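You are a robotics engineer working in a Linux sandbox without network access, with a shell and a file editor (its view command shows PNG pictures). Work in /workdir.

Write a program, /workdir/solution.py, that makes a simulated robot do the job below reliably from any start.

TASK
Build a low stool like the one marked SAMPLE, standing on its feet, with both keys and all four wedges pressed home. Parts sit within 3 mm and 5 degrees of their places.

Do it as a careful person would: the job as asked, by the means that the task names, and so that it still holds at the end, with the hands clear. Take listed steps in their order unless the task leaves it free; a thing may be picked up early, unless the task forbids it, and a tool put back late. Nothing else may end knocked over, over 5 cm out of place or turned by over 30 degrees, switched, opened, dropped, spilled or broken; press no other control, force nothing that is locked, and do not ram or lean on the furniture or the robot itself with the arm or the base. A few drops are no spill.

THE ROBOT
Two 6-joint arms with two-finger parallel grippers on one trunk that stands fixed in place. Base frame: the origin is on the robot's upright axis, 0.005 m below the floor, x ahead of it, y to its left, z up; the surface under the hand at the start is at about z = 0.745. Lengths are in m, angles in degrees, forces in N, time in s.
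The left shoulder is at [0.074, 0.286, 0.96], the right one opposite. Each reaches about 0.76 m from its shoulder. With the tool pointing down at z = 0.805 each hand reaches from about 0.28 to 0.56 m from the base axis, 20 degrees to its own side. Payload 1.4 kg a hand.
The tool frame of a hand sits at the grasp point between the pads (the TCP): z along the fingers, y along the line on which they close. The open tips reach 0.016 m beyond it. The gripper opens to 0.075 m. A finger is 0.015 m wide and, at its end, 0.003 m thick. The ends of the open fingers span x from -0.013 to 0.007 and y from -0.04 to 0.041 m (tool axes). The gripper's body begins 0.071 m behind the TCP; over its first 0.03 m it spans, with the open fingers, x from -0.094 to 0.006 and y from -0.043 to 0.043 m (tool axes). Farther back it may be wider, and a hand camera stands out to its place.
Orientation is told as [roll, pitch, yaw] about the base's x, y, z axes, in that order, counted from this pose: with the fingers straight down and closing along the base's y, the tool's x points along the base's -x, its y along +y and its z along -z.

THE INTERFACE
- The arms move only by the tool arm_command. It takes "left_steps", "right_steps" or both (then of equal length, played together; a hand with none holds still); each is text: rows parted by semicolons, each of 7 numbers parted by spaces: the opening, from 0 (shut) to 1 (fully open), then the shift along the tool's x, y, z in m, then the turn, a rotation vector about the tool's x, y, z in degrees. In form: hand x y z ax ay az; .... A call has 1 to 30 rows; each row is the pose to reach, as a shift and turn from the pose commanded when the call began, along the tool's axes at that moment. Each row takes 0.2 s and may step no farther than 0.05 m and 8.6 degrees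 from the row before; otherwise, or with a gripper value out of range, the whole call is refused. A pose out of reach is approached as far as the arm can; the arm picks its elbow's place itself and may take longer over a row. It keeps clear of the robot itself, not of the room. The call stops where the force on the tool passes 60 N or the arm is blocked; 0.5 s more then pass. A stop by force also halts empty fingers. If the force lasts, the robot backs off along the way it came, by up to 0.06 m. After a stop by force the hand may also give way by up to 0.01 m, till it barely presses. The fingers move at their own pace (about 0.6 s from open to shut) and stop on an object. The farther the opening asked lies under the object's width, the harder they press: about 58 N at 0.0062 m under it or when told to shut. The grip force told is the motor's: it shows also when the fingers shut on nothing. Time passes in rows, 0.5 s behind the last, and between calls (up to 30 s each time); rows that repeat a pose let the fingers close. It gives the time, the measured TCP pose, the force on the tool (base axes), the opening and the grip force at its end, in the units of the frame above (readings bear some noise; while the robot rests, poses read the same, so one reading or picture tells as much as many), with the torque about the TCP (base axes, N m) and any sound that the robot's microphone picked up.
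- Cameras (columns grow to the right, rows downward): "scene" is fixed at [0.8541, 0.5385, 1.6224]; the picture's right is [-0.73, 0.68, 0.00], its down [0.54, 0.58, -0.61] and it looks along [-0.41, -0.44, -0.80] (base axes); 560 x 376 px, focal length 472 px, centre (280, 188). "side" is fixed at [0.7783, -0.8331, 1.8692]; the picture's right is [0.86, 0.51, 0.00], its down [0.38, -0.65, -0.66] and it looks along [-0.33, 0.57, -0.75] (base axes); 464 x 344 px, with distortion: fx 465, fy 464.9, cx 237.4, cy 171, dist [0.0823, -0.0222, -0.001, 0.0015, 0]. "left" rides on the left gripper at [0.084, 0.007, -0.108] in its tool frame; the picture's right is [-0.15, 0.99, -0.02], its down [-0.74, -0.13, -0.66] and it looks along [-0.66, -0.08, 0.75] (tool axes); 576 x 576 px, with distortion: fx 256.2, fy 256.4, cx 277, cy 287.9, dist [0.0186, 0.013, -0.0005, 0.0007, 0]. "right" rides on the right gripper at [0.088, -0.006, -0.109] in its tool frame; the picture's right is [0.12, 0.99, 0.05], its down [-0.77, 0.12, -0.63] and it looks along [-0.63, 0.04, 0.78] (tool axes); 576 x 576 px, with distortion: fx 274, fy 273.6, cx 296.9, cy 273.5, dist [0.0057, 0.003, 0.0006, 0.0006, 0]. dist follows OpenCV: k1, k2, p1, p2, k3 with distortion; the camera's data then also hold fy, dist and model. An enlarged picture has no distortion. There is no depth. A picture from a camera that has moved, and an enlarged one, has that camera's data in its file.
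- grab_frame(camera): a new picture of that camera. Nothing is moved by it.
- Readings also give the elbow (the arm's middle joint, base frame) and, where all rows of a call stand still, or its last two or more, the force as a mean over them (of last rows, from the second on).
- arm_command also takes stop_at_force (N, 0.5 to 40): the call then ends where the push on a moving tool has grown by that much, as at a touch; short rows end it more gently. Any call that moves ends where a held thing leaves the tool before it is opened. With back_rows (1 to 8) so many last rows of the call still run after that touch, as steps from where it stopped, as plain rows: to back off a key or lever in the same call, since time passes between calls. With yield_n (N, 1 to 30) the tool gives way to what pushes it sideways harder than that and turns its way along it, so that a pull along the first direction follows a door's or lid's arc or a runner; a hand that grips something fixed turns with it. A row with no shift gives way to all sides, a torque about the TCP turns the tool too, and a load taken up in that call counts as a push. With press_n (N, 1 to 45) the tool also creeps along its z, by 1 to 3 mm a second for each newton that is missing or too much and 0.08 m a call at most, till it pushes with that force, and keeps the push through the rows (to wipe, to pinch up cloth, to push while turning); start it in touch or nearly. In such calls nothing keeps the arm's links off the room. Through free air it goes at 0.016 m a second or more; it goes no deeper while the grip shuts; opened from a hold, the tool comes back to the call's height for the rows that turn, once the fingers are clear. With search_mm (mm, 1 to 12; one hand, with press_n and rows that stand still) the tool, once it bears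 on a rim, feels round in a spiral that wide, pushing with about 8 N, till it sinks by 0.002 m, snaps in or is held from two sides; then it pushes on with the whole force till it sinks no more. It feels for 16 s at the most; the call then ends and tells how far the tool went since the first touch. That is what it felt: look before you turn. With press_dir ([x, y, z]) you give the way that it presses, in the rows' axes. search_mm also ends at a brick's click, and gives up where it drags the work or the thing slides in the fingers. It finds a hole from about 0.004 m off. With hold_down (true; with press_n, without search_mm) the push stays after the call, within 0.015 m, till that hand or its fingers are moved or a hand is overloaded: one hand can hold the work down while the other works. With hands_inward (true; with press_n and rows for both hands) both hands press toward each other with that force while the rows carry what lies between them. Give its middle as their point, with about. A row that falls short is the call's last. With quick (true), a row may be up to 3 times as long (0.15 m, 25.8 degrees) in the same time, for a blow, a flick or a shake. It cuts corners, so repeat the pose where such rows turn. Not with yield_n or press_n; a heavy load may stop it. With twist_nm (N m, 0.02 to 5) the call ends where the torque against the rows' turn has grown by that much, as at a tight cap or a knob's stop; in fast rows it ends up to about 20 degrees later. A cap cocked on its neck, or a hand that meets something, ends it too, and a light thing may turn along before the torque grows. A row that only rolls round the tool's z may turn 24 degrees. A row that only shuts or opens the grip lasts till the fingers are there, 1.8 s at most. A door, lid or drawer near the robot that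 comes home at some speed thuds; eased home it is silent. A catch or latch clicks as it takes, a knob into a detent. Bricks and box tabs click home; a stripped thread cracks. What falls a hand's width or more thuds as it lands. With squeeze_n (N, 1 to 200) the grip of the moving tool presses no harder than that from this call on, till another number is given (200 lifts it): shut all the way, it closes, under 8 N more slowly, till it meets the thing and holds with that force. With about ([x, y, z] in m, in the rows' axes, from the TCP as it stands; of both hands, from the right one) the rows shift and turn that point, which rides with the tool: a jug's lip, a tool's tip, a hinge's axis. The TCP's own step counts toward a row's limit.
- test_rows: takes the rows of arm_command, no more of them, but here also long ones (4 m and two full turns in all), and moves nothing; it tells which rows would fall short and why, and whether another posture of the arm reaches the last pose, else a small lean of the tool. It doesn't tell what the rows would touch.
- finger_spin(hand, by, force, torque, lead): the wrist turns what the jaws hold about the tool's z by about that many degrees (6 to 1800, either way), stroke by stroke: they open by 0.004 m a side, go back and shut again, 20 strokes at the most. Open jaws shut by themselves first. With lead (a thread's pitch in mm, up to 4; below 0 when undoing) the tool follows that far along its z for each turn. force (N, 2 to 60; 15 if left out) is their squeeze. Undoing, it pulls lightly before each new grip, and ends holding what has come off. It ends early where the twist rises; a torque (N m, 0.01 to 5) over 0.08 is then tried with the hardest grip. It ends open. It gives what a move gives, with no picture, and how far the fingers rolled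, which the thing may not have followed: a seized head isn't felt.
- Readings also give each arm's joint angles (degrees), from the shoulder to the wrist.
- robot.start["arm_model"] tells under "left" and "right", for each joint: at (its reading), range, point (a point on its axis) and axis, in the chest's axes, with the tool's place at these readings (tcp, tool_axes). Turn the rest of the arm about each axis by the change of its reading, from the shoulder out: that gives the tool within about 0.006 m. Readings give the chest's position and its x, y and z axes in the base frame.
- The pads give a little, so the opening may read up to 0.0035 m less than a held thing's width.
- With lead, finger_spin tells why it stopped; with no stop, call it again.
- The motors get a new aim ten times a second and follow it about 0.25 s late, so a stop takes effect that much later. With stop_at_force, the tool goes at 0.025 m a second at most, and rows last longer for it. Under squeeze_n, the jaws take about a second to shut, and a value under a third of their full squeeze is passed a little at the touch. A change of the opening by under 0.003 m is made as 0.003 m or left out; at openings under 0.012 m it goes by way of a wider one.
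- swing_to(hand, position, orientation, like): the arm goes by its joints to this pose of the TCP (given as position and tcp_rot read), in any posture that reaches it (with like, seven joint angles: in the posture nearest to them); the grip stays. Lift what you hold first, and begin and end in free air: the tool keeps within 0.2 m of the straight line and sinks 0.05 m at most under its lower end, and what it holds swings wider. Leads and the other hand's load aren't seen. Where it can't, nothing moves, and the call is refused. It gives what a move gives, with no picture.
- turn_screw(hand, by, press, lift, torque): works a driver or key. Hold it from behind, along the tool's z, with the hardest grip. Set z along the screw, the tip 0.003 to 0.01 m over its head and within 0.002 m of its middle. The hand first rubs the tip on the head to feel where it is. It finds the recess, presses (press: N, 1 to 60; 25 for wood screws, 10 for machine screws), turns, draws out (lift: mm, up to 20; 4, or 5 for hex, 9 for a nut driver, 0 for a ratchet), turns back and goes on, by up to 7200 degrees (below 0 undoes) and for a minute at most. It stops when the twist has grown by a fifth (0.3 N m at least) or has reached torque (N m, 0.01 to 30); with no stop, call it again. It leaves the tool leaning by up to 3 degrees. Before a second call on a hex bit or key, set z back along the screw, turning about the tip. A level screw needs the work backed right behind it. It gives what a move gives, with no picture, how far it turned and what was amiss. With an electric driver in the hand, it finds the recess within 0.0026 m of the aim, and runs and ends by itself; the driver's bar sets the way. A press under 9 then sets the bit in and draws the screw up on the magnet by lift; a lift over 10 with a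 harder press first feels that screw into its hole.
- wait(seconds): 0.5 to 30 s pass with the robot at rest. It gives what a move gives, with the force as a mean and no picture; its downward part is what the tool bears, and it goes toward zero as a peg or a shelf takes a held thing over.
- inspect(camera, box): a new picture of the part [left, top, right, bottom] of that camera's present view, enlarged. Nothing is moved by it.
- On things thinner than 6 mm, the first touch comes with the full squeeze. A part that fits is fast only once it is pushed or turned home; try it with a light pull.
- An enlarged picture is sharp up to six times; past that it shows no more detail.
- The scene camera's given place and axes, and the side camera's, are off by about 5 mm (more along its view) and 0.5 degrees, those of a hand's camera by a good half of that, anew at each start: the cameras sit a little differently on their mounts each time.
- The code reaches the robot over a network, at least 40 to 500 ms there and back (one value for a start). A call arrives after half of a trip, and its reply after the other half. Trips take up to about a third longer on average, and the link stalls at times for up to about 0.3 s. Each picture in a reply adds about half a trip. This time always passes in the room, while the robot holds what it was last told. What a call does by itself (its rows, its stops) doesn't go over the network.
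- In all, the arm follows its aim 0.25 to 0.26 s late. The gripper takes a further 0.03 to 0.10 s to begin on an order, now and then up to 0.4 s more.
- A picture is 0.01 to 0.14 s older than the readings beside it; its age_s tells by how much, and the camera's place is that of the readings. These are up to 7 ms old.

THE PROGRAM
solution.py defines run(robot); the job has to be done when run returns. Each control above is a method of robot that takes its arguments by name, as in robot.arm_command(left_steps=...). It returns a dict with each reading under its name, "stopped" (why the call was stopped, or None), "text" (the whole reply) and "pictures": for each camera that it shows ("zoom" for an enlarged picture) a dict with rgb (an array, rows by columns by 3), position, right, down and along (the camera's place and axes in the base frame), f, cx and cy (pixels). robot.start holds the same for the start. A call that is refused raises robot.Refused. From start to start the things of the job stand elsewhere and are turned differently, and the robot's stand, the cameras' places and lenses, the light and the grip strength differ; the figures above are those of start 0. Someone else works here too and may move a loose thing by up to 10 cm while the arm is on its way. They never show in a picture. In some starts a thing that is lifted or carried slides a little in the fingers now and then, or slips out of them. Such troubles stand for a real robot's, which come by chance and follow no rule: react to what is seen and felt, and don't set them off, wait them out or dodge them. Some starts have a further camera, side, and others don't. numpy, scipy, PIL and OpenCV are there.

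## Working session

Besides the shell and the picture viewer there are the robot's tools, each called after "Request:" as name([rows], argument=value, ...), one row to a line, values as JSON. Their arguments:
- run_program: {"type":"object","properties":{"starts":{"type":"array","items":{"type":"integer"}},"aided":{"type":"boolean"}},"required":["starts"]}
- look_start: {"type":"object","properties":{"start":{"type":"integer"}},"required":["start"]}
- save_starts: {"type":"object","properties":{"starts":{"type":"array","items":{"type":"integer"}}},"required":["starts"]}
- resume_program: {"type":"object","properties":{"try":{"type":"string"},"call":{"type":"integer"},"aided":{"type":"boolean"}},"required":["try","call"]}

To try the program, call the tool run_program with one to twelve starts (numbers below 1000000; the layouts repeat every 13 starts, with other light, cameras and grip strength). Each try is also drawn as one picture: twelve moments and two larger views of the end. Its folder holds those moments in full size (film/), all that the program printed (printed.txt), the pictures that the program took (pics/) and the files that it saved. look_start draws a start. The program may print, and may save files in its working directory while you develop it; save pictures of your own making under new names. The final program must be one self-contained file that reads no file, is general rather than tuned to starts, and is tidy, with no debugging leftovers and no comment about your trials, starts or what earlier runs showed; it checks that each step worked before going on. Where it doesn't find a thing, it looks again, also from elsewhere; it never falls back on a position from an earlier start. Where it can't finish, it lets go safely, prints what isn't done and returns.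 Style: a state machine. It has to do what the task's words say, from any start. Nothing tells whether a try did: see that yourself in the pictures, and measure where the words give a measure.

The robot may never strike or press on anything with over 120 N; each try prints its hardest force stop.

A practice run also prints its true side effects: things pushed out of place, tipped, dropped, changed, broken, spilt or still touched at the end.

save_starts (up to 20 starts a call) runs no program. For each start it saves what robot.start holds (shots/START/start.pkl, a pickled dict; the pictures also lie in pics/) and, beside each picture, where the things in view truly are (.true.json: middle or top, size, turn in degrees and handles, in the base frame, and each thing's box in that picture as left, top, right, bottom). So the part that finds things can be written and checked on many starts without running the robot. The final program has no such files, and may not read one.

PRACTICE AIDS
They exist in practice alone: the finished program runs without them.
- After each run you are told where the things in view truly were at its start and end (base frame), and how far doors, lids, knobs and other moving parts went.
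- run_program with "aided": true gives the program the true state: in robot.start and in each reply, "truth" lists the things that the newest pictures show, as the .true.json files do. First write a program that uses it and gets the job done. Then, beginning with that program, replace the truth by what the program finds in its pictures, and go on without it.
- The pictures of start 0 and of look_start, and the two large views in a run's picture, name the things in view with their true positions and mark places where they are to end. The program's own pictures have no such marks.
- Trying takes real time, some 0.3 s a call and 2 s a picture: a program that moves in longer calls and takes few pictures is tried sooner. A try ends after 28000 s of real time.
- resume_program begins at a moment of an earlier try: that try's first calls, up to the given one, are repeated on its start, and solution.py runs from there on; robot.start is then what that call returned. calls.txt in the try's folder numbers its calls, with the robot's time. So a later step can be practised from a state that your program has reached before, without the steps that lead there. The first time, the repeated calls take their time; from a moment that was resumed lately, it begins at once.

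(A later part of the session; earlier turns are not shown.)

```bash
cd /workdir && cat src/d_vision.py src/e_arm.py
```

```text
# ----------------------------------------------------------------------------
# Pictures and the scene estimate
# ----------------------------------------------------------------------------


def camera_pose(data):
    u, _, vt = np.linalg.svd(np.column_stack([data["right"], data["down"], data["along"]]))
    return pose(data["position"], u @ vt)


def lookup(image, points):
    """Bilinear values of an image at an array of (column, row) points."""
    grid = points.reshape(len(points), -1, 2).astype(np.float32)
    values = cv2.remap(image, grid, None, cv2.INTER_LINEAR, borderMode=cv2.BORDER_REPLICATE)
    return values.reshape(points.shape[:-1] + image.shape[2:])


class View:
    """A picture without distortion, tied to the node of its camera."""

    def __init__(self, data, camera):
        self.camera = camera
        self.focal = np.array([data["f"], data.get("fy", data["f"])], float)
        self.centre = np.array([data["cx"], data["cy"]], float) - 0.5
        rgb = np.ascontiguousarray(data["rgb"])
        if data.get("dist") is not None:
            K = np.array([[self.focal[0], 0, self.centre[0]], [0, self.focal[1], self.centre[1]], [0, 0, 1]])
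            rgb = cv2.undistort(rgb, K, np.asarray(data["dist"], float))
        self.rgb = rgb
        self.size = np.array(rgb.shape[1::-1])
        red, green, blue = np.moveaxis(rgb.astype(np.float32), 2, 0)
        self.colour = np.dstack([(red + green + blue) / 3, 1.5 * (red - green), 0.7 * (green - blue)])
        # High on wood and low on the bench, whatever the exposure and the colour cast.
        self.wood = 3.0 * np.log((red + 25) / (green + 25)) + 0.6 * np.log(red + 25)
        self._slopes = {}

    def project(self, points):
        """Pixels of points given in the camera's own axes."""
        return self.centre + self.focal * points[..., :2] / np.maximum(points[..., 2:], 1e-3)

    def rays(self, pixels):
        return np.concatenate([(pixels - self.centre) / self.focal, np.ones(pixels.shape[:-1] + (1,))], -1)

    def inside(self, pixels, margin=0.0):
        return np.all((pixels >= margin) & (pixels <= self.size - 1 - margin), axis=-1)

    def slopes(self, blur):
        """Steps of woodiness and of brightness along columns and rows, at a blur in pixels."""
        if blur not in self._slopes:
            layers = cv2.GaussianBlur(np.dstack([self.wood, np.log(self.colour[..., 0] + 25)]), (0, 0), blur)
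            steps = [cv2.Sobel(layers, cv2.CV_32F, dx, 1 - dx, ksize=3) * (2.5 * blur / 8) for dx in (1, 0)]
            self._slopes[blur] = np.dstack(steps)
        return self._slopes[blur]


class Node:
    """A frame in the scene, posed against its parent; with a shape, it is a thing."""

    def __init__(self, name, parent, T, shape=None, stuff=None):
        self.name, self.parent, self.T, self.shape, self.stuff = name, parent, T, shape, stuff
        self.slot, self.basis = None, np.eye(6)
        self.tracked = shape is not None and stuff != "robot"

    def world(self):
        return self.T if self.parent is None else self.parent.world() @ self.T

    def chain(self):
        return [self] + ([] if self.parent is None else self.parent.chain())


class Marks:
    """Points on the visible edges of things in one view, as arrays of equal length."""

    def __init__(self, **arrays):
        self.__dict__.update(arrays)

    def __len__(self):
        return len(self.pixel)

    def __getitem__(self, which):
        return Marks(**{name: values[which] for name, values in self.__dict__.items()})


class Scene:
    """The poses of things, hands and cameras and the parts' scale, with their joint covariance."""

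    def __init__(self, scale, scale_spread):
        self.nodes = []
        self.scale = scale
        self.values = np.zeros(1)
        self.cov = np.array([[scale_spread ** 2]])

    # -- bookkeeping ---------------------------------------------------------

    def reserve(self, spreads):
        """Add plain unknowns to the estimate and return their slots."""
        start = len(self.cov)
        self.cov = np.pad(self.cov, (0, len(spreads)))
        self.cov[start:, start:] = np.diag(np.square(spreads))
        self.values = np.pad(self.values, (0, len(spreads)))
        return np.arange(start, len(self.cov))

    @staticmethod
    def spread(millimetres, degrees):
        return np.r_[np.broadcast_to(millimetres, 3) / 1000, np.radians(np.broadcast_to(degrees, 3))]

    def add(self, node, millimetres=None, degrees=None):
        if millimetres is not None:
            node.slot = self.reserve(self.spread(millimetres, degrees))
        self.nodes.append(node)
        return node

    def loosen(self, node, millimetres, degrees):
        self.cov[node.slot, node.slot] += self.spread(millimetres, degrees) ** 2

    def reset(self, node, parent, T, millimetres, degrees):
        """Forget what was known of a node and pose it afresh."""
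        node.parent, node.T = parent, T
        self.cov[node.slot, :] = self.cov[:, node.slot] = 0
        self.loosen(node, millimetres, degrees)

    def size_of(self, node):
        return 1.0 if node.stuff == "robot" else self.scale

    def solid(self, node, T=None):
        return Solid(node.shape, self.size_of(node), node.world() if T is None else T)

    def snapshot(self):
        return [node.T for node in self.nodes], self.scale, self.values

    def restore(self, base, step=None):
        poses, self.scale, self.values = base
        if step is not None:
            self.scale, self.values = self.scale + step[0], self.values + step
        for node, T in zip(self.nodes, poses):
            if step is not None and node.slot is not None:
                twist = node.basis @ step[node.slot]
                T = T @ pose(twist[:3], turned(twist[3:]))
            node.T = T

    def motion(self, node, points):
        """How points fixed to a node move in the world with each unknown."""
        result = np.zeros((len(points), 3, len(self.cov)))
        for link in node.chain():
            if link.slot is not None:
                T = link.world()
                swept = np.cross(T[:3, :3].T, (points - T[:3, 3])[:, None]).transpose(0, 2, 1)
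                result[:, :, link.slot] = T[:3, :3] @ link.basis[:3] + swept @ link.basis[3:]
        return result

    def doubt(self, node, other, point=None):
        """The standard deviation, in metres, of a point of one node as seen from another."""
        points = np.array([node.world()[:3, 3] if point is None else point])
        J = (self.motion(node, points) - self.motion(other, points))[0]
        return math.sqrt(max(np.linalg.eigvalsh(J @ self.cov @ J.T)[-1], 0.0))

    # -- what a view should show ---------------------------------------------

    def cast(self, view, pixels):
        """Depth, index of the thing (-1 for none) and surface normal behind each pixel."""
        camera = view.camera.world()
        rays = view.rays(pixels) @ camera[:3, :3].T
        lengths = np.linalg.norm(rays, axis=1)
        depth, owner = np.full(len(rays), np.inf), np.full(len(rays), -1)
        normal = np.tile(Z, (len(rays), 1))
        for index, node in enumerate(self.nodes):
            if node.shape is None:
                continue
            T, size = node.world(), self.size_of(node)
            offset = apply(T, node.shape.middle * size) - camera[:3, 3]
            reach = offset @ offset - (node.shape.radius * size) ** 2
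            near = np.flatnonzero((rays @ offset / lengths > math.sqrt(max(reach, 0))) | (reach < 0))
            if len(near):
                t, n = node.shape.cast(apply(inv(T), camera[:3, 3]) / size, rays[near] @ T[:3, :3] / size)
                first = t < depth[near]
                hit = near[first]
                depth[hit], owner[hit], normal[hit] = t[first], index, n[first] @ T[:3, :3].T
        return depth, owner, normal

    def marks(self, view, spacing=6.0):
        """Sample the edges that the view should show, with their response to the unknowns."""
        camera = view.camera.world()
        back = inv(camera)
        owner, edge, where, points, heading = [], [], [], [], []
        for index, node in enumerate(self.nodes):
            if not node.tracked:
                continue
            ends = apply(back @ node.world(), node.shape.edges * self.size_of(node))
            pixels = view.project(ends)
            lengths = np.linalg.norm(pixels[:, 1] - pixels[:, 0], axis=1)
            shown = np.all((pixels.max(1) > 0) & (pixels.min(1) < view.size), axis=1) & (ends[..., 2].max(1) > 0.03)
            counts = np.where(shown & (lengths > 3), np.clip(lengths / spacing, 1, 150), 0).astype(int)
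            which = np.repeat(np.arange(len(ends)), counts)
            t = (np.arange(len(which)) - np.repeat(np.cumsum(counts) - counts, counts) + 0.5) / counts[which]
            owner.append(np.full(len(which), index))
            edge.append(which)
            where.append(t)
            heading.append(ends[which, 1] - ends[which, 0])
            points.append(ends[which, 0] + t[:, None] * heading[-1])
        m = Marks(owner=np.concatenate(owner), edge=np.concatenate(edge), where=np.concatenate(where),
                  point=np.vstack(points), heading=np.vstack(heading), pixel=view.project(np.vstack(points)))
        m = m[view.inside(m.pixel, 5) & (m.point[:, 2] > 0.03)]
        m = m[self.cast(view, m.pixel)[0] > m.point[:, 2] - 0.0006]
        m.tangent = view.project(m.point + 1e-3 * m.heading) - m.pixel
        m.tangent /= np.linalg.norm(m.tangent, axis=1, keepdims=True)
        m.normal = m.tangent[:, ::-1] * (-1, 1)
        m = self._classify(view, m)
        world = apply(camera, m.point)
        lens = np.zeros((len(m), 2, 3))
        lens[:, 0, 0], lens[:, 1, 1] = view.focal[:, None] / m.point[:, 2]
        lens[:, :, 2] = -(m.pixel - view.centre) / m.point[:, 2:]
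        moved = -self.motion(view.camera, world)
        for index in np.unique(m.owner):
            node, own = self.nodes[index], m.owner == index
            moved[own] += self.motion(node, world[own])
            moved[own, :, 0] = (world[own] - node.world()[:3, 3]) / self.scale
        m.flow = lens @ camera[:3, :3].T @ moved
        m.across = np.einsum("ni,nij->nj", m.normal, m.flow)
        return m

    def _classify(self, view, m):
        """Keep the marks that part two unlike surfaces; say which side is wood or lit."""
        offsets = np.array([-2.5, -0.4, 0.4, 2.5])[:, None, None]
        depth, owner, normal = self.cast(view, (m.pixel + offsets * m.normal).reshape(-1, 2))
        depth, owner, normal = depth.reshape(4, -1), owner.reshape(4, -1), normal.reshape(4, -1, 3)
        stuff = np.array([node.stuff for node in self.nodes] + ["bench"], object)[owner]
        alike = (owner[:-1] == owner[1:]) & (np.sum(normal[:-1] * normal[1:], axis=2) > 0.9)
        steady = alike | ((owner[:-1] == owner[1:]) & (stuff[1:] == "robot"))
        jump = np.abs(np.minimum(depth[1], 9) - np.minimum(depth[2], 9)) > 0.004
        m.wood = (stuff[2] == "wood") * 1.0 - (stuff[1] == "wood")
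        lit = normal[2, :, 2] - normal[1, :, 2]
        m.lit = np.where((stuff[1] == stuff[2]) & ~jump & (np.abs(lit) > 0.5), np.sign(lit), 0.0)
        m.clean = steady[0] & steady[2]
        masked = (stuff == "robot") & (depth < m.point[:, 2])
        return m[(~alike[1] | jump) & ~masked.any(0)]

    # -- coarse search -------------------------------------------------------

    @staticmethod
    def _scores(view, m, shifts, blur):
        """How well each set of shifted marks lies on steps of the picture."""
        pixels = m.pixel + shifts
        slopes = lookup(view.slopes(blur), pixels)
        across = slopes[..., :2] * m.normal[:, :1] + slopes[..., 2:] * m.normal[:, 1:]
        along = slopes[..., :2] * m.tangent[:, :1] + slopes[..., 2:] * m.tangent[:, 1:]
        outline = across[..., 0] * m.wood
        outline = (outline - 0.5 * np.abs(along[..., 0])) / (np.abs(outline) + np.abs(along[..., 0]) + 0.35)
        crease = np.abs(across[..., 1]) * np.where(across[..., 1] * m.lit < 0, 0.4, 1.0)
        crease = 0.6 * (crease - 0.7 * np.abs(along[..., 1])) / (crease + np.abs(along[..., 1]) + 0.15)
        return np.sum(np.where(m.wood != 0, outline, crease) * view.inside(pixels), axis=1)

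    def search(self, view, m, cov):
        """The step of the unknowns, within their covariance, that lays the marks best on the picture."""
        m = m[np.unique(np.linspace(0, len(m) - 1, 260).astype(int))]
        variances, axes = np.linalg.eigh(cov)
        root = axes * np.sqrt(np.maximum(variances, 0))
        _, gains, modes = np.linalg.svd(m.across @ root / math.sqrt(len(m)), full_matrices=False)
        count = min(6, int(np.sum(gains > 0.5)))
        if count == 0 or gains[0] < 0.9:
            return np.zeros(len(cov))
        gains, basis = gains[:count], root @ modes[:count].T
        flow = (m.flow @ basis).reshape(-1, count).T.astype(np.float32)

        def rate(guesses, blur):
            shifts = (guesses.astype(np.float32) @ flow).reshape(len(guesses), -1, 2)
            return self._scores(view, m, shifts, blur) / len(m) - 0.003 * np.sum(guesses ** 2, axis=1)

        blur = 1.5
        while np.prod(2 * np.round(2.8 * gains / (1.3 * blur)) + 1) > 3000:
            blur *= 2
        reaches = np.round(2.8 * gains / (1.3 * blur)).astype(int)
        grid = np.array(list(itertools.product(*[range(-r, r + 1) for r in reaches])), float)
        order = np.argsort(-rate(grid * 1.3 * blur / gains, blur))
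        seeds = []
        for cell in grid[order[:60]]:
            if len(seeds) < 4 and all(np.abs(cell - other).max() > 1 for other in seeds):
                seeds.append(cell)
        guesses = np.array(seeds + [np.zeros(count)]) * 1.3 * blur / gains
        moves = np.vstack([np.zeros(count), np.eye(count), -np.eye(count)]) / gains
        while True:
            for stride in (0.8, 0.8, 0.8, 0.4, 0.4, 0.4):
                tried = guesses[:, None] + moves * stride * blur
                rates = rate(tried.reshape(-1, count), blur).reshape(len(guesses), -1)
                gain = np.maximum(rates - rates[:, :1], 0)
                merged = guesses + (gain / np.maximum(gain.max(1, keepdims=True), 1e-9)) @ moves * stride * blur
                tried = np.concatenate([tried, merged[:, None]], axis=1)
                rates = np.column_stack([rates, rate(merged, blur)])
                guesses = tried[np.arange(len(guesses)), rates.argmax(1)]
            if blur <= 1.5:
                return basis @ guesses[rates.max(1).argmax()]
            blur /= 2

    # -- fine fit ------------------------------------------------------------

    @staticmethod
    def match(view, m, reach):
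        """For each mark, the offset of the likeliest step across it, and how marked that step is."""
        steps = np.arange(-reach - 1.5, reach + 1.6, 0.5)
        line = m.pixel[:, None] + steps[:, None] * m.normal[:, None]
        colour = np.mean([lookup(view.colour, line + k * m.tangent[:, None]) for k in (-2, -1, 0, 1, 2)], axis=0)
< truncated lines 303-309 >
... 1)))
        strength = peak * sense * contrast ** 2 / (contrast ** 2 + 0.2 ** 2)
        best = np.clip((strength * np.exp(-0.5 * (steps / (0.5 * reach)) ** 2)).argmax(1), 1, len(steps) - 2)
        rows = np.arange(len(m))
        before, at, after = (size[rows, best + k] for k in (-1, 0, 1))
        fraction = np.clip(0.5 * (before - after) / np.minimum(before - 2 * at + after, -1e-6), -0.5, 0.5)
        return steps[best] + 0.5 * fraction, strength[rows, best]

    def _weights(self, view, m, strength):
        """The information of each mark; marks along one edge share their errors."""
        _, line, counts = np.unique(m.owner * 1000 + m.edge, return_inverse=True, return_counts=True)
        variance = 0.3 ** 2 + (0.00012 * view.focal[0] / m.point[:, 2]) ** 2
        return strength * np.where(m.clean, 1.0, 0.25) / variance / np.maximum(counts[line] / 3, 1)

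    def _solve(self, views, base, step, reaches, skip=()):
        """Iterate the fit from a step; return the new step and the information gained."""
        for reach in reaches:
            self.restore(base, step)
            rows = []
            for view in views:
                m = self.marks(view)
                m = m[~np.isin(m.owner, skip)]
                if len(m):
                    offset, strength = self.match(view, m, reach)
                    rows.append((m.across, offset, self._weights(view, m, strength)))
            if not rows:
                return step, np.zeros_like(self.cov)
            J, offset, weight = (np.concatenate(column) for column in zip(*rows))
            target = offset + J @ step
            for width in (0.5 * reach, 0.35 * reach, 0.25 * reach):
                robust = weight / (1 + ((target - J @ step) / max(width, 0.7)) ** 2) ** 2
                information = J.T @ (J * robust[:, None])
                step = self.cov @ np.linalg.solve(np.eye(len(step)) + information @ self.cov, J.T @ (robust * target))
        return step, information

    def agreement(self, views):
        """For each thing in view: the share of its marks that lie on a step, and their number."""
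        tally = {}
        for view in views:
            m = self.marks(view)
            if len(m):
                offset, strength = self.match(view, m, 3.0)
                slack = np.maximum(1.0, 0.0003 * view.focal[0] / m.point[:, 2])
                good = (np.abs(offset) < slack) & (strength > 0.2)
                weight = np.where(m.wood != 0, 1.0, 0.4) * np.where(m.clean, 1.0, 0.4)
                for index in np.unique(m.owner):
                    own = m.owner == index
                    tally[index] = tally.get(index, 0) + np.array([weight[own] @ good[own], weight[own].sum()])
        return {self.nodes[index]: (good / total, total) for index, (good, total) in tally.items()}

    def fit(self, views):
        """Update the estimate from pictures taken at one moment; return the agreement of each thing."""
        base, step, cov = self.snapshot(), np.zeros(len(self.cov)), self.cov.copy()
        for view in views:
            step, cov = self._lock_on(view, base, step, cov)
        step, information = self._solve(views, base, step, (5.0, 3.0))
        self.restore(base, step)
        report = self.agreement(views)
        doubted = [self.nodes.index(node) for node, (share, _) in report.items() if share < 0.45]
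        if doubted:
            step, information = self._solve(views, base, step, (3.0,), doubted)
            self.restore(base, step)
        cov = self.cov @ np.linalg.inv(np.eye(len(step)) + information @ self.cov)
        self.cov = (cov + cov.T) / 2
        return report

    def _lock_on(self, view, base, step, cov):
        """Search for all things together, then for one after the other, each narrowing the next search."""
        self.restore(base, step)
        m = self.marks(view)
        if len(m) < 8:
            return step, cov
        own = [node.slot for node in view.camera.chain() if node.slot is not None]
        shared = np.concatenate(own)
        camera_only = cov[:, shared] @ np.linalg.pinv(cov[np.ix_(shared, shared)], hermitian=True) @ cov[shared]
        jump = self.search(view, m, camera_only)
        if jump.any():
            step = step + jump
            cov = self._narrowed(cov, m.across, 1 / (len(m) * 4.0 ** 2 / 6))
            self.restore(base, step)
            m = self.marks(view)
        start = step
        things, counts = np.unique(m.owner, return_counts=True)
        for index in things[np.argsort(-counts)]:
            part = m[m.owner == index]
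            part.pixel = part.pixel + part.flow @ (step - start)
            if len(part) < 6:
                continue
            jump = self.search(view, part, cov)
            if jump.any():
                if self._scores(view, part, (part.flow @ jump)[None], 1.5)[0] > 0.2 * len(part):
                    step = step + jump
                    cov = self._narrowed(cov, part.across, 1 / (len(part) * 1.5 ** 2 / 6))
        return step, cov

    @staticmethod
    def _narrowed(cov, J, weight):
        cov = cov @ np.linalg.inv(np.eye(len(cov)) + weight * J.T @ J @ cov)
        return (cov + cov.T) / 2


# ----------------------------------------------------------------------------
# The arms. The left one is the mirror image of the right one.
# ----------------------------------------------------------------------------

JOINT_LIMITS = np.array([[-148, 173], [-88, 118], [2, 175], [-88, 88], [2, 178], [-118, 118]], float)
JOINT_AXES = (Z, Y, Y, Y, X, Y)
JOINT_PLACES = np.array([(0.06, -0.3, 0.96), (0.02, 0, 0), (0, 0, 0.264), (-0.06, 0, 0.245), (0, 0, 0.074), (0, 0, 0)])
FLANGE = pose((0.044, 0.1663, 0), np.array([[1, 0, 0], [0, 0, 1], [0, -1, 0]], float))
MIRROR = np.diag([1.0, -1.0, 1.0, 1.0])
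FULL_OPENING = 0.075
# How far a joint trails its command through friction, and the link its motor through play (degrees).
FRICTION = np.array([0.08, 0.24, 0.08, 0.42, 0.52, 0.55])
BACKLASH = np.array([0.14, 0.08, 0.04, 0.09, 0.17, 0.17])
STIFFNESS = np.array([360.0, 360.0, 370.0, 21.0, 21.0, 21.0])
WANDER = np.array([0.1, 0.12, 0.12, 0.2, 0.15, 0.15])


def joint_frames(hand, q):
    """The frames behind the six joints, then the tool's."""
    frames, T = [], np.eye(4)
    for place, (i, j), angle in zip(JOINT_PLACES, ((0, 1), (2, 0), (2, 0), (2, 0), (1, 2), (2, 0)), np.radians(q)):
        step = pose(place)
        step[i, i] = step[j, j] = math.cos(angle)
        step[j, i], step[i, j] = math.sin(angle), -math.sin(angle)
        T = T @ step
        frames.append(T)
    frames = np.array(frames + [T @ FLANGE])
    return MIRROR @ frames @ MIRROR if hand == "left" else frames


def forward(hand, q):
    return joint_frames(hand, q)[-1]


def jacobian(hand, q, point):
    """Shift of a point on the tool (m) and turn of the tool (rad) per radian of each joint."""
    frames = joint_frames(hand, q)
    axes = np.array([T[:3, :3] @ (axis * (-1, 1, -1) if hand == "left" else axis) for T, axis in zip(frames, JOINT_AXES)])
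    return np.hstack([np.cross(axes, point - frames[:6, :3, 3]), axes]).T


def inverse(hand, T):
    """The elbow-up joint angles for a tool pose or a stack of them, whatever the limits; NaN beyond the arm's length."""
    if hand == "left":
        T = MIRROR @ T @ MIRROR
    x_axis, z_axis = T[..., :3, 0], T[..., :3, 2]
    wx, wy, wz = np.moveaxis(T[..., :3, 3] - 0.044 * x_axis - 0.1663 * z_axis - JOINT_PLACES[0], -1, 0)
    swing = np.arctan2(wy, wx)
    c, s = np.cos(swing), np.sin(swing)
    (xo, xs), (zo, zs) = ((c * v[..., 0] + s * v[..., 1], c * v[..., 1] - s * v[..., 0]) for v in (x_axis, z_axis))
    side = np.arccos(np.clip(zs, -1, 1))
    pitch = np.arctan2(zo, z_axis[..., 2]) % (2 * math.pi)
    c, s = np.cos(pitch), np.sin(pitch)
    roll = np.arctan2(xs * np.sin(side) - (s * xo + c * x_axis[..., 2]) * zs, c * xo - s * x_axis[..., 2])
    out, up = np.hypot(wx, wy) - 0.02 - 0.074 * s, wz - 0.074 * c
    upper, fore = 0.264, math.hypot(0.06, 0.245)
    cosine = (out * out + up * up - upper * upper - fore * fore) / (2 * upper * fore)
    bend = np.arccos(np.where(np.abs(cosine) > 1, np.nan, cosine))
    shoulder = np.arctan2(out, up) - np.arctan2(fore * np.sin(bend), upper + fore * cosine)
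    elbow = bend + math.atan2(0.06, 0.245)
    return np.degrees(np.stack([swing, shoulder, elbow, pitch - shoulder - elbow, side, roll], -1))


def leeway(q):
    """Degrees to the nearest joint limit, the stretched elbow and a folded wrist counting as limits."""
    limits = np.minimum(q - JOINT_LIMITS[:, 0], JOINT_LIMITS[:, 1] - q).min(-1)
    result = np.minimum(limits, np.minimum((q[..., 2] - 28) / 2, 68 - np.abs(q[..., 4] - 90)))
    return np.where(np.isnan(result), -99.0, result)


def strain(hand, T):
    """A cost for tool poses that grows toward the arm's limits and is infinite close to them."""
    room = leeway(inverse(hand, T))
    return np.where(room > 3.5, 30 / np.maximum(room, 1) ** 1.5, np.inf)


def tool_pose(p, yaw=0.0, tilt=0.0, roll=0.0):
    """Fingers down, turned by yaw, then leaning forward by tilt and sideways by roll."""
    return pose(p, rot(Z, yaw) @ rot(Y, -tilt) @ rot(X, roll) @ DOWN)


class Arm:
    """One arm: where it truly is, learnt from its camera, and commands that allow for its friction."""

    def __init__(self, robot, scene, hand):
        self.robot, self.scene, self.hand = robot, scene, hand
        self.errors = scene.reserve(np.radians([1.2, 1.2, 1.5, 1.8, 2.0, 2.2]))
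        self.wander = scene.reserve(np.radians(WANDER))
        self.tool = scene.add(Node(hand + " tool", None, np.eye(4)))
        self.tool.slot = np.r_[self.errors, self.wander]
        self.mount = inv(self.read_pose(robot.start)) @ camera_pose(robot.start["pictures"][hand])
        self.camera = scene.add(Node(hand, self.tool, self.mount), 3.0, 0.35)
        self.palm = scene.add(Node(hand + " palm", self.tool, np.eye(4), palm_shape(self.mount), "robot"))
        self.fingers = [scene.add(Node(hand + " finger", self.tool, np.eye(4), finger_shape(side), "robot"))
                        for side in (1, -1)]
        self.links = [scene.add(Node(hand + " link", None, np.eye(4), shape, "robot")) for shape in link_shapes()]
        self.q = np.delete(np.array(robot.start[hand + "_joint angles"], float), 2)
        self.lean = np.zeros(6)
        self.aim = self.q.copy()
        self.grip, self.width, self.force, self.load = 1.0, FULL_OPENING, np.zeros(3), None
        self.sense(robot.start)

    def read_pose(self, reply):
        turn = Rotation.from_euler("xyz", reply[self.hand + "_tcp_rot"], degrees=True).as_matrix()
        return pose(reply[self.hand + "_position"], turn @ DOWN)

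    def sense(self, reply):
        self.width = reply[self.hand + "_width"]
        self.force = np.array(reply.get(self.hand + "_mean force", reply[self.hand + "_ft_force"]), float)
        q = inverse(self.hand, self.read_pose(reply))
        listed = np.delete(np.array(reply[self.hand + "_joint angles"], float), 2)
        self.locate(q if np.abs(q - listed).max() < 0.5 else listed)

    def sense_picture(self, data):
        """A hand's picture carries a newer reading of that hand."""
        q = inverse(self.hand, camera_pose(data) @ inv(self.mount))
        if np.abs(q - self.q).max() < 3:
            self.locate(q)

    def locate(self, q):
        """Pose the arm's nodes from read joint angles; what has moved is known less well."""
        scene = self.scene
        keep = np.exp(-np.abs(q - self.q) / 3.0 - 0.02)
        scene.values = scene.values.copy()
        scene.values[self.wander] *= keep
        scene.cov[self.wander, :] *= keep[:, None]
        scene.cov[:, self.wander] *= keep
        scene.cov[self.wander, self.wander] += (1 - keep ** 2) * np.radians(WANDER) ** 2
        self.q = q
        true = q + self.error()
        frames = joint_frames(self.hand, true)
        T = self.tool.T = frames[-1]
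        local = np.kron(np.eye(2), T[:3, :3].T) @ jacobian(self.hand, true, T[:3, 3])
        self.tool.basis = np.hstack([local, local])
        for link, frame in zip(self.links, frames[1:4]):
            link.T = frame
        gap = self.width if self.load is None else self.load.gripped
        for finger, side in zip(self.fingers, (1, -1)):
            finger.T = pose((0, side * gap / 2, 0))

    def error(self, lean=None):
        """True joint angles less read ones."""
        values = self.scene.values
        return np.degrees(values[self.errors] + values[self.wander]) - BACKLASH * (self.lean if lean is None else lean)

    def joints(self):
        return self.q + self.error()

    def trim(self, gain=1.0):
        """At rest in free air: correct the reckoned command by the reading."""
        self.aim = self.aim + gain * (self.q + FRICTION * self.lean - self.aim)

    def yielding(self, q, force, point):
        """The angles by which the command must lead the joints for a point of the tool to push with a force."""
        return np.degrees(jacobian(self.hand, q, point)[:3].T @ force / STIFFNESS)

    def bodies(self, path, opening, carried=()):
        """The arm's solids along a path of joint angles, each with the extra room that it should get."""
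        frames = np.array([joint_frames(self.hand, q) for q in path])
        tools = frames[:, -1]
        for finger, side in zip(self.fingers, (1, -1)):
            yield Solid(finger.shape, 1.0, tools @ pose((0, side * opening / 2, 0))), 0.0
        yield Solid(self.palm.shape, 1.0, tools), 0.003
        for shape, size, T in carried:
            yield Solid(shape, size, tools @ T), 0.0
        for index, link in enumerate(self.links):
            yield Solid(link.shape, 1.0, frames[:, index + 1]), 0.008

    def solids(self, q, opening):
        return [Solid(shape, size, T[0]) for (shape, size, T), _ in self.bodies([q], opening)]

    def rows(self, path, lead=0):
        """Rows that take the true joints along a path, the command leading them by some angles."""
        last, at = self.aim, self.joints()
        rows = []
        for q in path:
            self.lean = np.clip(self.lean + (q - at) / (0.25 * FRICTION), -1, 1)
            at = q
            aim = q - self.error() + FRICTION * self.lean + lead
            aim = np.clip(aim, JOINT_LIMITS[:, 0] + 0.3, JOINT_LIMITS[:, 1] - 0.3)
            A, B = forward(self.hand, last), forward(self.hand, aim)
            count = int(max(distance(A, B) / 0.04, angle_between(A, B) / 7.0, np.abs(aim - last).max() / 9.0)) + 1
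            for t in np.arange(1, count + 1) / count:
                rows.append((last + t * (aim - last), self.lean))
            last = aim
        return rows

    def text(self, rows):
        origin = inv(forward(self.hand, self.aim))
        steps = [origin @ forward(self.hand, aim) for aim, _ in rows]
        return "; ".join(" ".join("%.6f" % v for v in (self.grip, *T[:3, 3], *np.degrees(rotvec(T)))) for T in steps)
```

```bash
cd /workdir && cat src/f_rig.py src/g_plan.py
```

```text
# ----------------------------------------------------------------------------
# The robot as a whole: looking, and moving without touching what it shouldn't
# ----------------------------------------------------------------------------


class Setback(Exception):
    """A step didn't go as planned; the job takes stock and tries again."""


def straight(hand, A, B, step):
    """Joint angles along the straight way from one tool pose to another, or None if it leaves the reach."""
    count = int(max(distance(A, B), angle_between(A, B) * 0.004) / step) + 1
    path = inverse(hand, np.array([blend(A, B, t) for t in np.arange(1, count + 1) / count]))
    return path if leeway(path).min() > -2 else None


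def between(hand, start, goal, step=0.015):
    """Evenly spaced joint angles from start to goal."""
    span = np.abs(goal - start) @ np.radians([0.55, 0.5, 0.4, 0.3, 0.25, 0.15])
    return np.linspace(start, goal, int(span / step) + 2)[1:]


class Rig:
    def __init__(self, robot):
        self.robot = robot
        self.scene = Scene(0.96, 0.03)
        self.bench = self.scene.add(Node("bench", None, pose((0, 0, 0.74))), (0.001, 0.001, 10), 0.001)
        self.arms = {hand: Arm(robot, self.scene, hand) for hand in HANDS}
        self.cameras = {hand: arm.camera for hand, arm in self.arms.items()}
        for name, data in robot.start["pictures"].items():
            if name not in HANDS:
                self.cameras[name] = self.scene.add(Node(name, None, camera_pose(data)), (5, 5, 8), 0.5)
        self.fixed_cameras = [name for name in self.cameras if name not in HANDS]
        self.trunk = Solid(trunk_shape(), 1.0, np.eye(4))
        self.random = np.random.default_rng(1)

    # -- looking -------------------------------------------------------------

    def picture(self, name, point=None, span=0.1):
        """A view from a camera; with a point, enlarged to show a span around it."""
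        if point is None:
            data = self.robot.grab_frame(camera=name)["pictures"][name]
        else:
            lens = self.robot.start["pictures"][name]
            size = np.array(lens["rgb"].shape[1::-1])
            x, y, depth = apply(inv(self.cameras[name].world()), point)
            depth = max(depth, 0.03)
            half = size / 2 * np.clip(span * lens["f"] / depth / size.min(), 1 / 6, 0.95)
            middle = np.clip((lens["cx"] + lens["f"] * x / depth, lens["cy"] + lens["f"] * y / depth), half, size - half)
            corners = [int(v) for v in (*(middle - half), *(middle + half))]
            data = self.robot.inspect(camera=name, box=corners)["pictures"]["zoom"]
        if name in self.arms:
            self.arms[name].sense_picture(data)
        return View(data, self.cameras[name])

    def fit(self, views):
        report = self.scene.fit(views)
        for arm in self.arms.values():
            arm.locate(arm.q)
        return report

    # -- room ----------------------------------------------------------------

    def floor(self):
        return self.bench.T[2, 3]

    def things(self, without=()):
        """The solids of all things that no hand carries, but for some."""
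        away = set(without) | {arm.tool for arm in self.arms.values()}
        return [self.scene.solid(node) for node in self.scene.nodes
                if node.shape is not None and node.stuff != "robot" and away.isdisjoint(node.chain())]

    def carried(self, arm):
        """The solids that ride with a hand, in its tool's axes."""
        return [self.scene.solid(node, inv(arm.tool.T) @ node.world()) for node in self.scene.nodes
                if node.tracked and arm.tool in node.chain()]

    def partner(self, arm):
        """The solids of the other arm and of what it carries."""
        other = self.arms["left" if arm.hand == "right" else "right"]
        loads = [Solid(shape, size, other.tool.T @ T) for shape, size, T in self.carried(other)]
        return other.solids(other.joints(), other.width) + loads

    def room(self, arm, path, opening, obstacles, carried=(), limit=0.02):
        """The gap between an arm and the obstacles, the bench and the trunk at each of some joint angles."""
        result = np.full(len(path), limit)
        for body, extra in arm.bodies(path, opening, carried):
            others = obstacles if body.shape is arm.links[0].shape else obstacles + [self.trunk]
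            gaps = np.minimum(clearances(body, others, limit + extra), heights(body) - self.floor())
            result = np.minimum(result, gaps - extra)
        return result

    def route(self, arm, goal):
        """Joint angles that lead an arm freely to a goal, or None."""
        hand, start = arm.hand, arm.joints()
        obstacles, carried = self.things() + self.partner(arm), self.carried(arm)
        opening = arm.load.gripped if arm.load else max(arm.width, arm.grip * FULL_OPENING)
        ends = [forward(hand, q) for q in (start, goal)]
        at_ends = self.room(arm, [start, goal], opening, obstacles, carried, 0.03)

        def is_free(a, b, margin):
            path = between(hand, a, b)
            for part in (path[2::5], path):
                tools = [forward(hand, q) for q in part]
                need = np.min([[gap - 0.002 + 0.15 * distance(T, end) for T in tools] for gap, end in zip(at_ends, ends)], axis=0)
                if len(part) and np.any(self.room(arm, part, opening, obstacles, carried, margin) < np.minimum(need, margin) - 1e-6):
                    return False
            return True

        for margin in (0.025, 0.012):
            for stops in self._detours(hand, start, goal, ends):
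                legs = list(zip([start] + stops, stops + [goal]))
                if all(is_free(a, b, margin) for a, b in sorted(legs, key=lambda leg: -np.abs(leg[1] - leg[0]).sum())):
                    return stops + [goal]
        return None

    def _detours(self, hand, start, goal, ends):
        """Lists of stops on the way, the plainest first."""
        def raised(q, T, lift):
            for tilt in (0, 15, 30, 45):
                axis = np.cross(unit((T[:3, 3] - joint_frames(hand, q)[0, :3, 3]) * (1, 1, 0)), Z)
                higher = inverse(hand, pose(T[:3, 3] + lift * Z, rot(axis, tilt) @ T[:3, :3]))
                if leeway(higher) > 2:
                    return higher
            return q

        yield []
        low = min(T[2, 3] for T in ends)
        for level in low + np.array([0.04, 0.08, 0.12, 0.17, 0.22, 0.28]):
            yield [raised(q, T, level - T[2, 3]) for q, T in zip((start, goal), ends) if level > T[2, 3]]
        for _ in range(30):
            first, last = (raised(q, T, self.random.uniform(0.02, 0.16)) for q, T in zip((start, goal), ends))
            middle = (first + last) / 2 + self.random.normal((0, -20, 5, 0, 0, 0), (15, 15, 20, 20, 10, 30))
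            if leeway(middle) > 4:
                yield [first, middle, last]

    # -- moving --------------------------------------------------------------

    def sense(self, reply):
        for arm in self.arms.values():
            arm.sense(reply)

    def play(self, plans, hold=0, **options):
        """Send each arm's rows, then hold the last ones; a stop on the way is a setback."""
        count = max(map(len, plans.values())) + hold
        for first in range(0, count, 30):
            span = range(first, min(first + 30, count))
            parts = {arm: [rows[min(i, len(rows) - 1)] for i in span] for arm, rows in plans.items()}
            reply = self.robot.arm_command(**{arm.hand + "_steps": arm.text(rows) for arm, rows in parts.items()}, **options)
            for arm, rows in parts.items():
                arm.aim, arm.lean = rows[-1]
            self.sense(reply)
            if reply["stopped"]:
                for arm in parts:
                    arm.trim()
                raise Setback("the arm was stopped: %s" % reply["stopped"])

    def travel(self, arm, T):
        """Take a tool through free air to a pose."""
        goal = inverse(arm.hand, T)
        stops = self.route(arm, goal) if leeway(goal) > 0 else None
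        if stops is None:
            raise Setback("no free way for the %s arm" % arm.hand)
        self.play({arm: arm.rows([q for stop in stops for q in (stop, stop)])}, 2)
        arm.trim(0.8)

    def glide(self, arm, T, step=0.012, hold=2, force=None):
        """Move a tool straight to a pose; a force is one that the tool must exert all the way."""
        path = straight(arm.hand, arm.tool.T, T, step)
        if path is None:
            raise Setback("a pose is beyond the %s arm's reach" % arm.hand)
        self.play({arm: arm.rows(path, 0 if force is None else arm.yielding(path[-1], force, T[:3, 3]))}, hold)

    def settle(self, arm, T, tolerance, tries=4):
        """In free air, repeat a move till the tool is within a tolerance of its pose."""
        for attempt in range(tries):
            arm.trim(1 / (attempt + 1.6))
            if distance(arm.tool.T, T) < tolerance and angle_between(arm.tool.T, T) < 0.7:
                return
            self.glide(arm, T)

    def set_grip(self, arm, opening, hold=3):
        arm.grip = min(1.0, opening / FULL_OPENING)
        self.play({arm: [(arm.aim, arm.lean)]}, hold)


# ----------------------------------------------------------------------------
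# Choosing grasps and places
# ----------------------------------------------------------------------------

PAD = np.array([0.0015, 0.0, 0.010])
HALF_TURN = pose(R=rot(Z, 180))


def both_ways(*values):
    return sorted({sign * value for value in values for sign in (1, -1)})


# For each kind: the axis on which the fingers close, the width there, and the pads' places with their costs.
PINCHES = {
    "foot": [(0, 42, [((0, y, 7), (y / 45) ** 2) for y in both_ways(0, 20, 40, 60)])],
    "board": [(1, 56, [((x, 0, 7), (x / 45) ** 2) for x in both_ways(0, 25, 50, 75, 120)])],
    "stretcher": [(1, 24, [((x, 0, 20), (x / 45) ** 2) for x in both_ways(0, 25, 50, 70, 125)])],
    "end": [(0, 20, [((0, y, 85), (y / 45) ** 2) for y in both_ways(0, 25, 48)])],
    "key": [(1, 10, [((0, 0, 55), 0.0)]), (0, 16.5, [((0, 0, 57), 3.0)])],
    "wedge": [(0, 19, [((0, 0, 28), 0.0)]), (1, 6.6, [((0, 0, 31), 6.0)])],
}
TILTS = (-30, -15, 0, 8, 16, 24, 32, 40, 46, 52)

Grasps = collections.namedtuple("Grasps", "T width cost")
Plan = collections.namedtuple("Plan", "arm grasp width opening way cost")


def make_grasps(kind, scale):
    """Tool poses in a part's frame, with the widths between the pads and the costs."""
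    found = []
    for axis, width, places in PINCHES[kind]:
        for (point, cost), side, tilt in itertools.product(places, (0, 180), TILTS):
            T = tool_pose(np.array(point) * scale / 1000, side + 90 * (axis == 0), tilt) @ pose(-PAD)
            found.append((T, width * scale / 1000, cost + (tilt / 32) ** 2))
    return Grasps(*map(np.array, zip(*found)))


def lifted(T, height):
    """A pose, or a stack of them, raised by a height."""
    return pose(height * Z) @ T


class Planner:
    def __init__(self, rig):
        self.rig, self.scene = rig, rig.scene
        self.finger = rig.arms["left"].fingers[0].shape

    def grasps(self, part, start):
        """The grasps of a part that lies at a pose, each raised till the fingertips clear the bench."""
        grasps = make_grasps(part.kind, self.scene.scale)
        rise = np.maximum(self.rig.floor() + 0.0025 - heights(Solid(self.finger, 1.0, start @ grasps.T)), 0)
        grasps.T[:, :3, 3] += np.outer(rise, start[2, :3])
        return Grasps(*(column[rise < 0.006] for column in grasps))

    def ranked(self, part, start, ways, arms):
        """(cost, arm, grasp, width, way) within reach for taking a part from a pose along one of some ways."""
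        grasps = self.grasps(part, start)
        found = []
        for arm in arms:
            taking = grasps.cost + strain(arm.hand, np.array([start, lifted(start, 0.045)])[:, None] @ grasps.T).max(0)
            usable = np.flatnonzero(np.isfinite(taking))
            costs = taking[usable] + strain(arm.hand, ways[:, :, None] @ grasps.T[usable]).max(1)
            found += [(costs[w, g], arm, grasps.T[usable[g]], grasps.width[usable[g]], ways[w])
                      for w, g in zip(*np.nonzero(np.isfinite(costs)))]
        return sorted(found, key=lambda option: option[0])

    def opening_for(self, arm, part, start, grasp, width, obstacles):
        """How far to open the fingers to come down freely on a grasp, or None."""
        path = inverse(arm.hand, np.array([lifted(start @ grasp, h) for h in (0, 0.012, 0.025, 0.045)]))
        for slack in (0.02, 0.012):
            opening = min(width + slack, FULL_OPENING)
            hand = self.rig.room(arm, path, opening, obstacles + [self.scene.solid(part, start)], limit=0.003)
            if hand.min() > 0.002:
                return opening
        return None

    def choose(self, part, ways, arms=None, start=None, extra=(), without=(), slack=0.008, accept=None):
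        """The easiest plan to take a part along one of some ways (stacks of its poses, the last being its place)."""
        start = part.world() if start is None else start
        obstacles = self.rig.things([part, *without])
        openings = {}
        for cost, arm, grasp, width, way in self.ranked(part, start, np.array(ways), arms or self.rig.arms.values())[:400]:
            if accept and not accept(arm, grasp):
                continue
            key = (arm.hand, grasp.tobytes())
            if key not in openings:
                openings[key] = self.opening_for(arm, part, start, grasp, width, obstacles)
            if openings[key]:
                path = inverse(arm.hand, way @ grasp)
                if self.rig.room(arm, path, width + slack, obstacles + list(extra), limit=0.002).min() > 0.001:
                    return Plan(arm, grasp, width, openings[key], way, cost)
        return None
```

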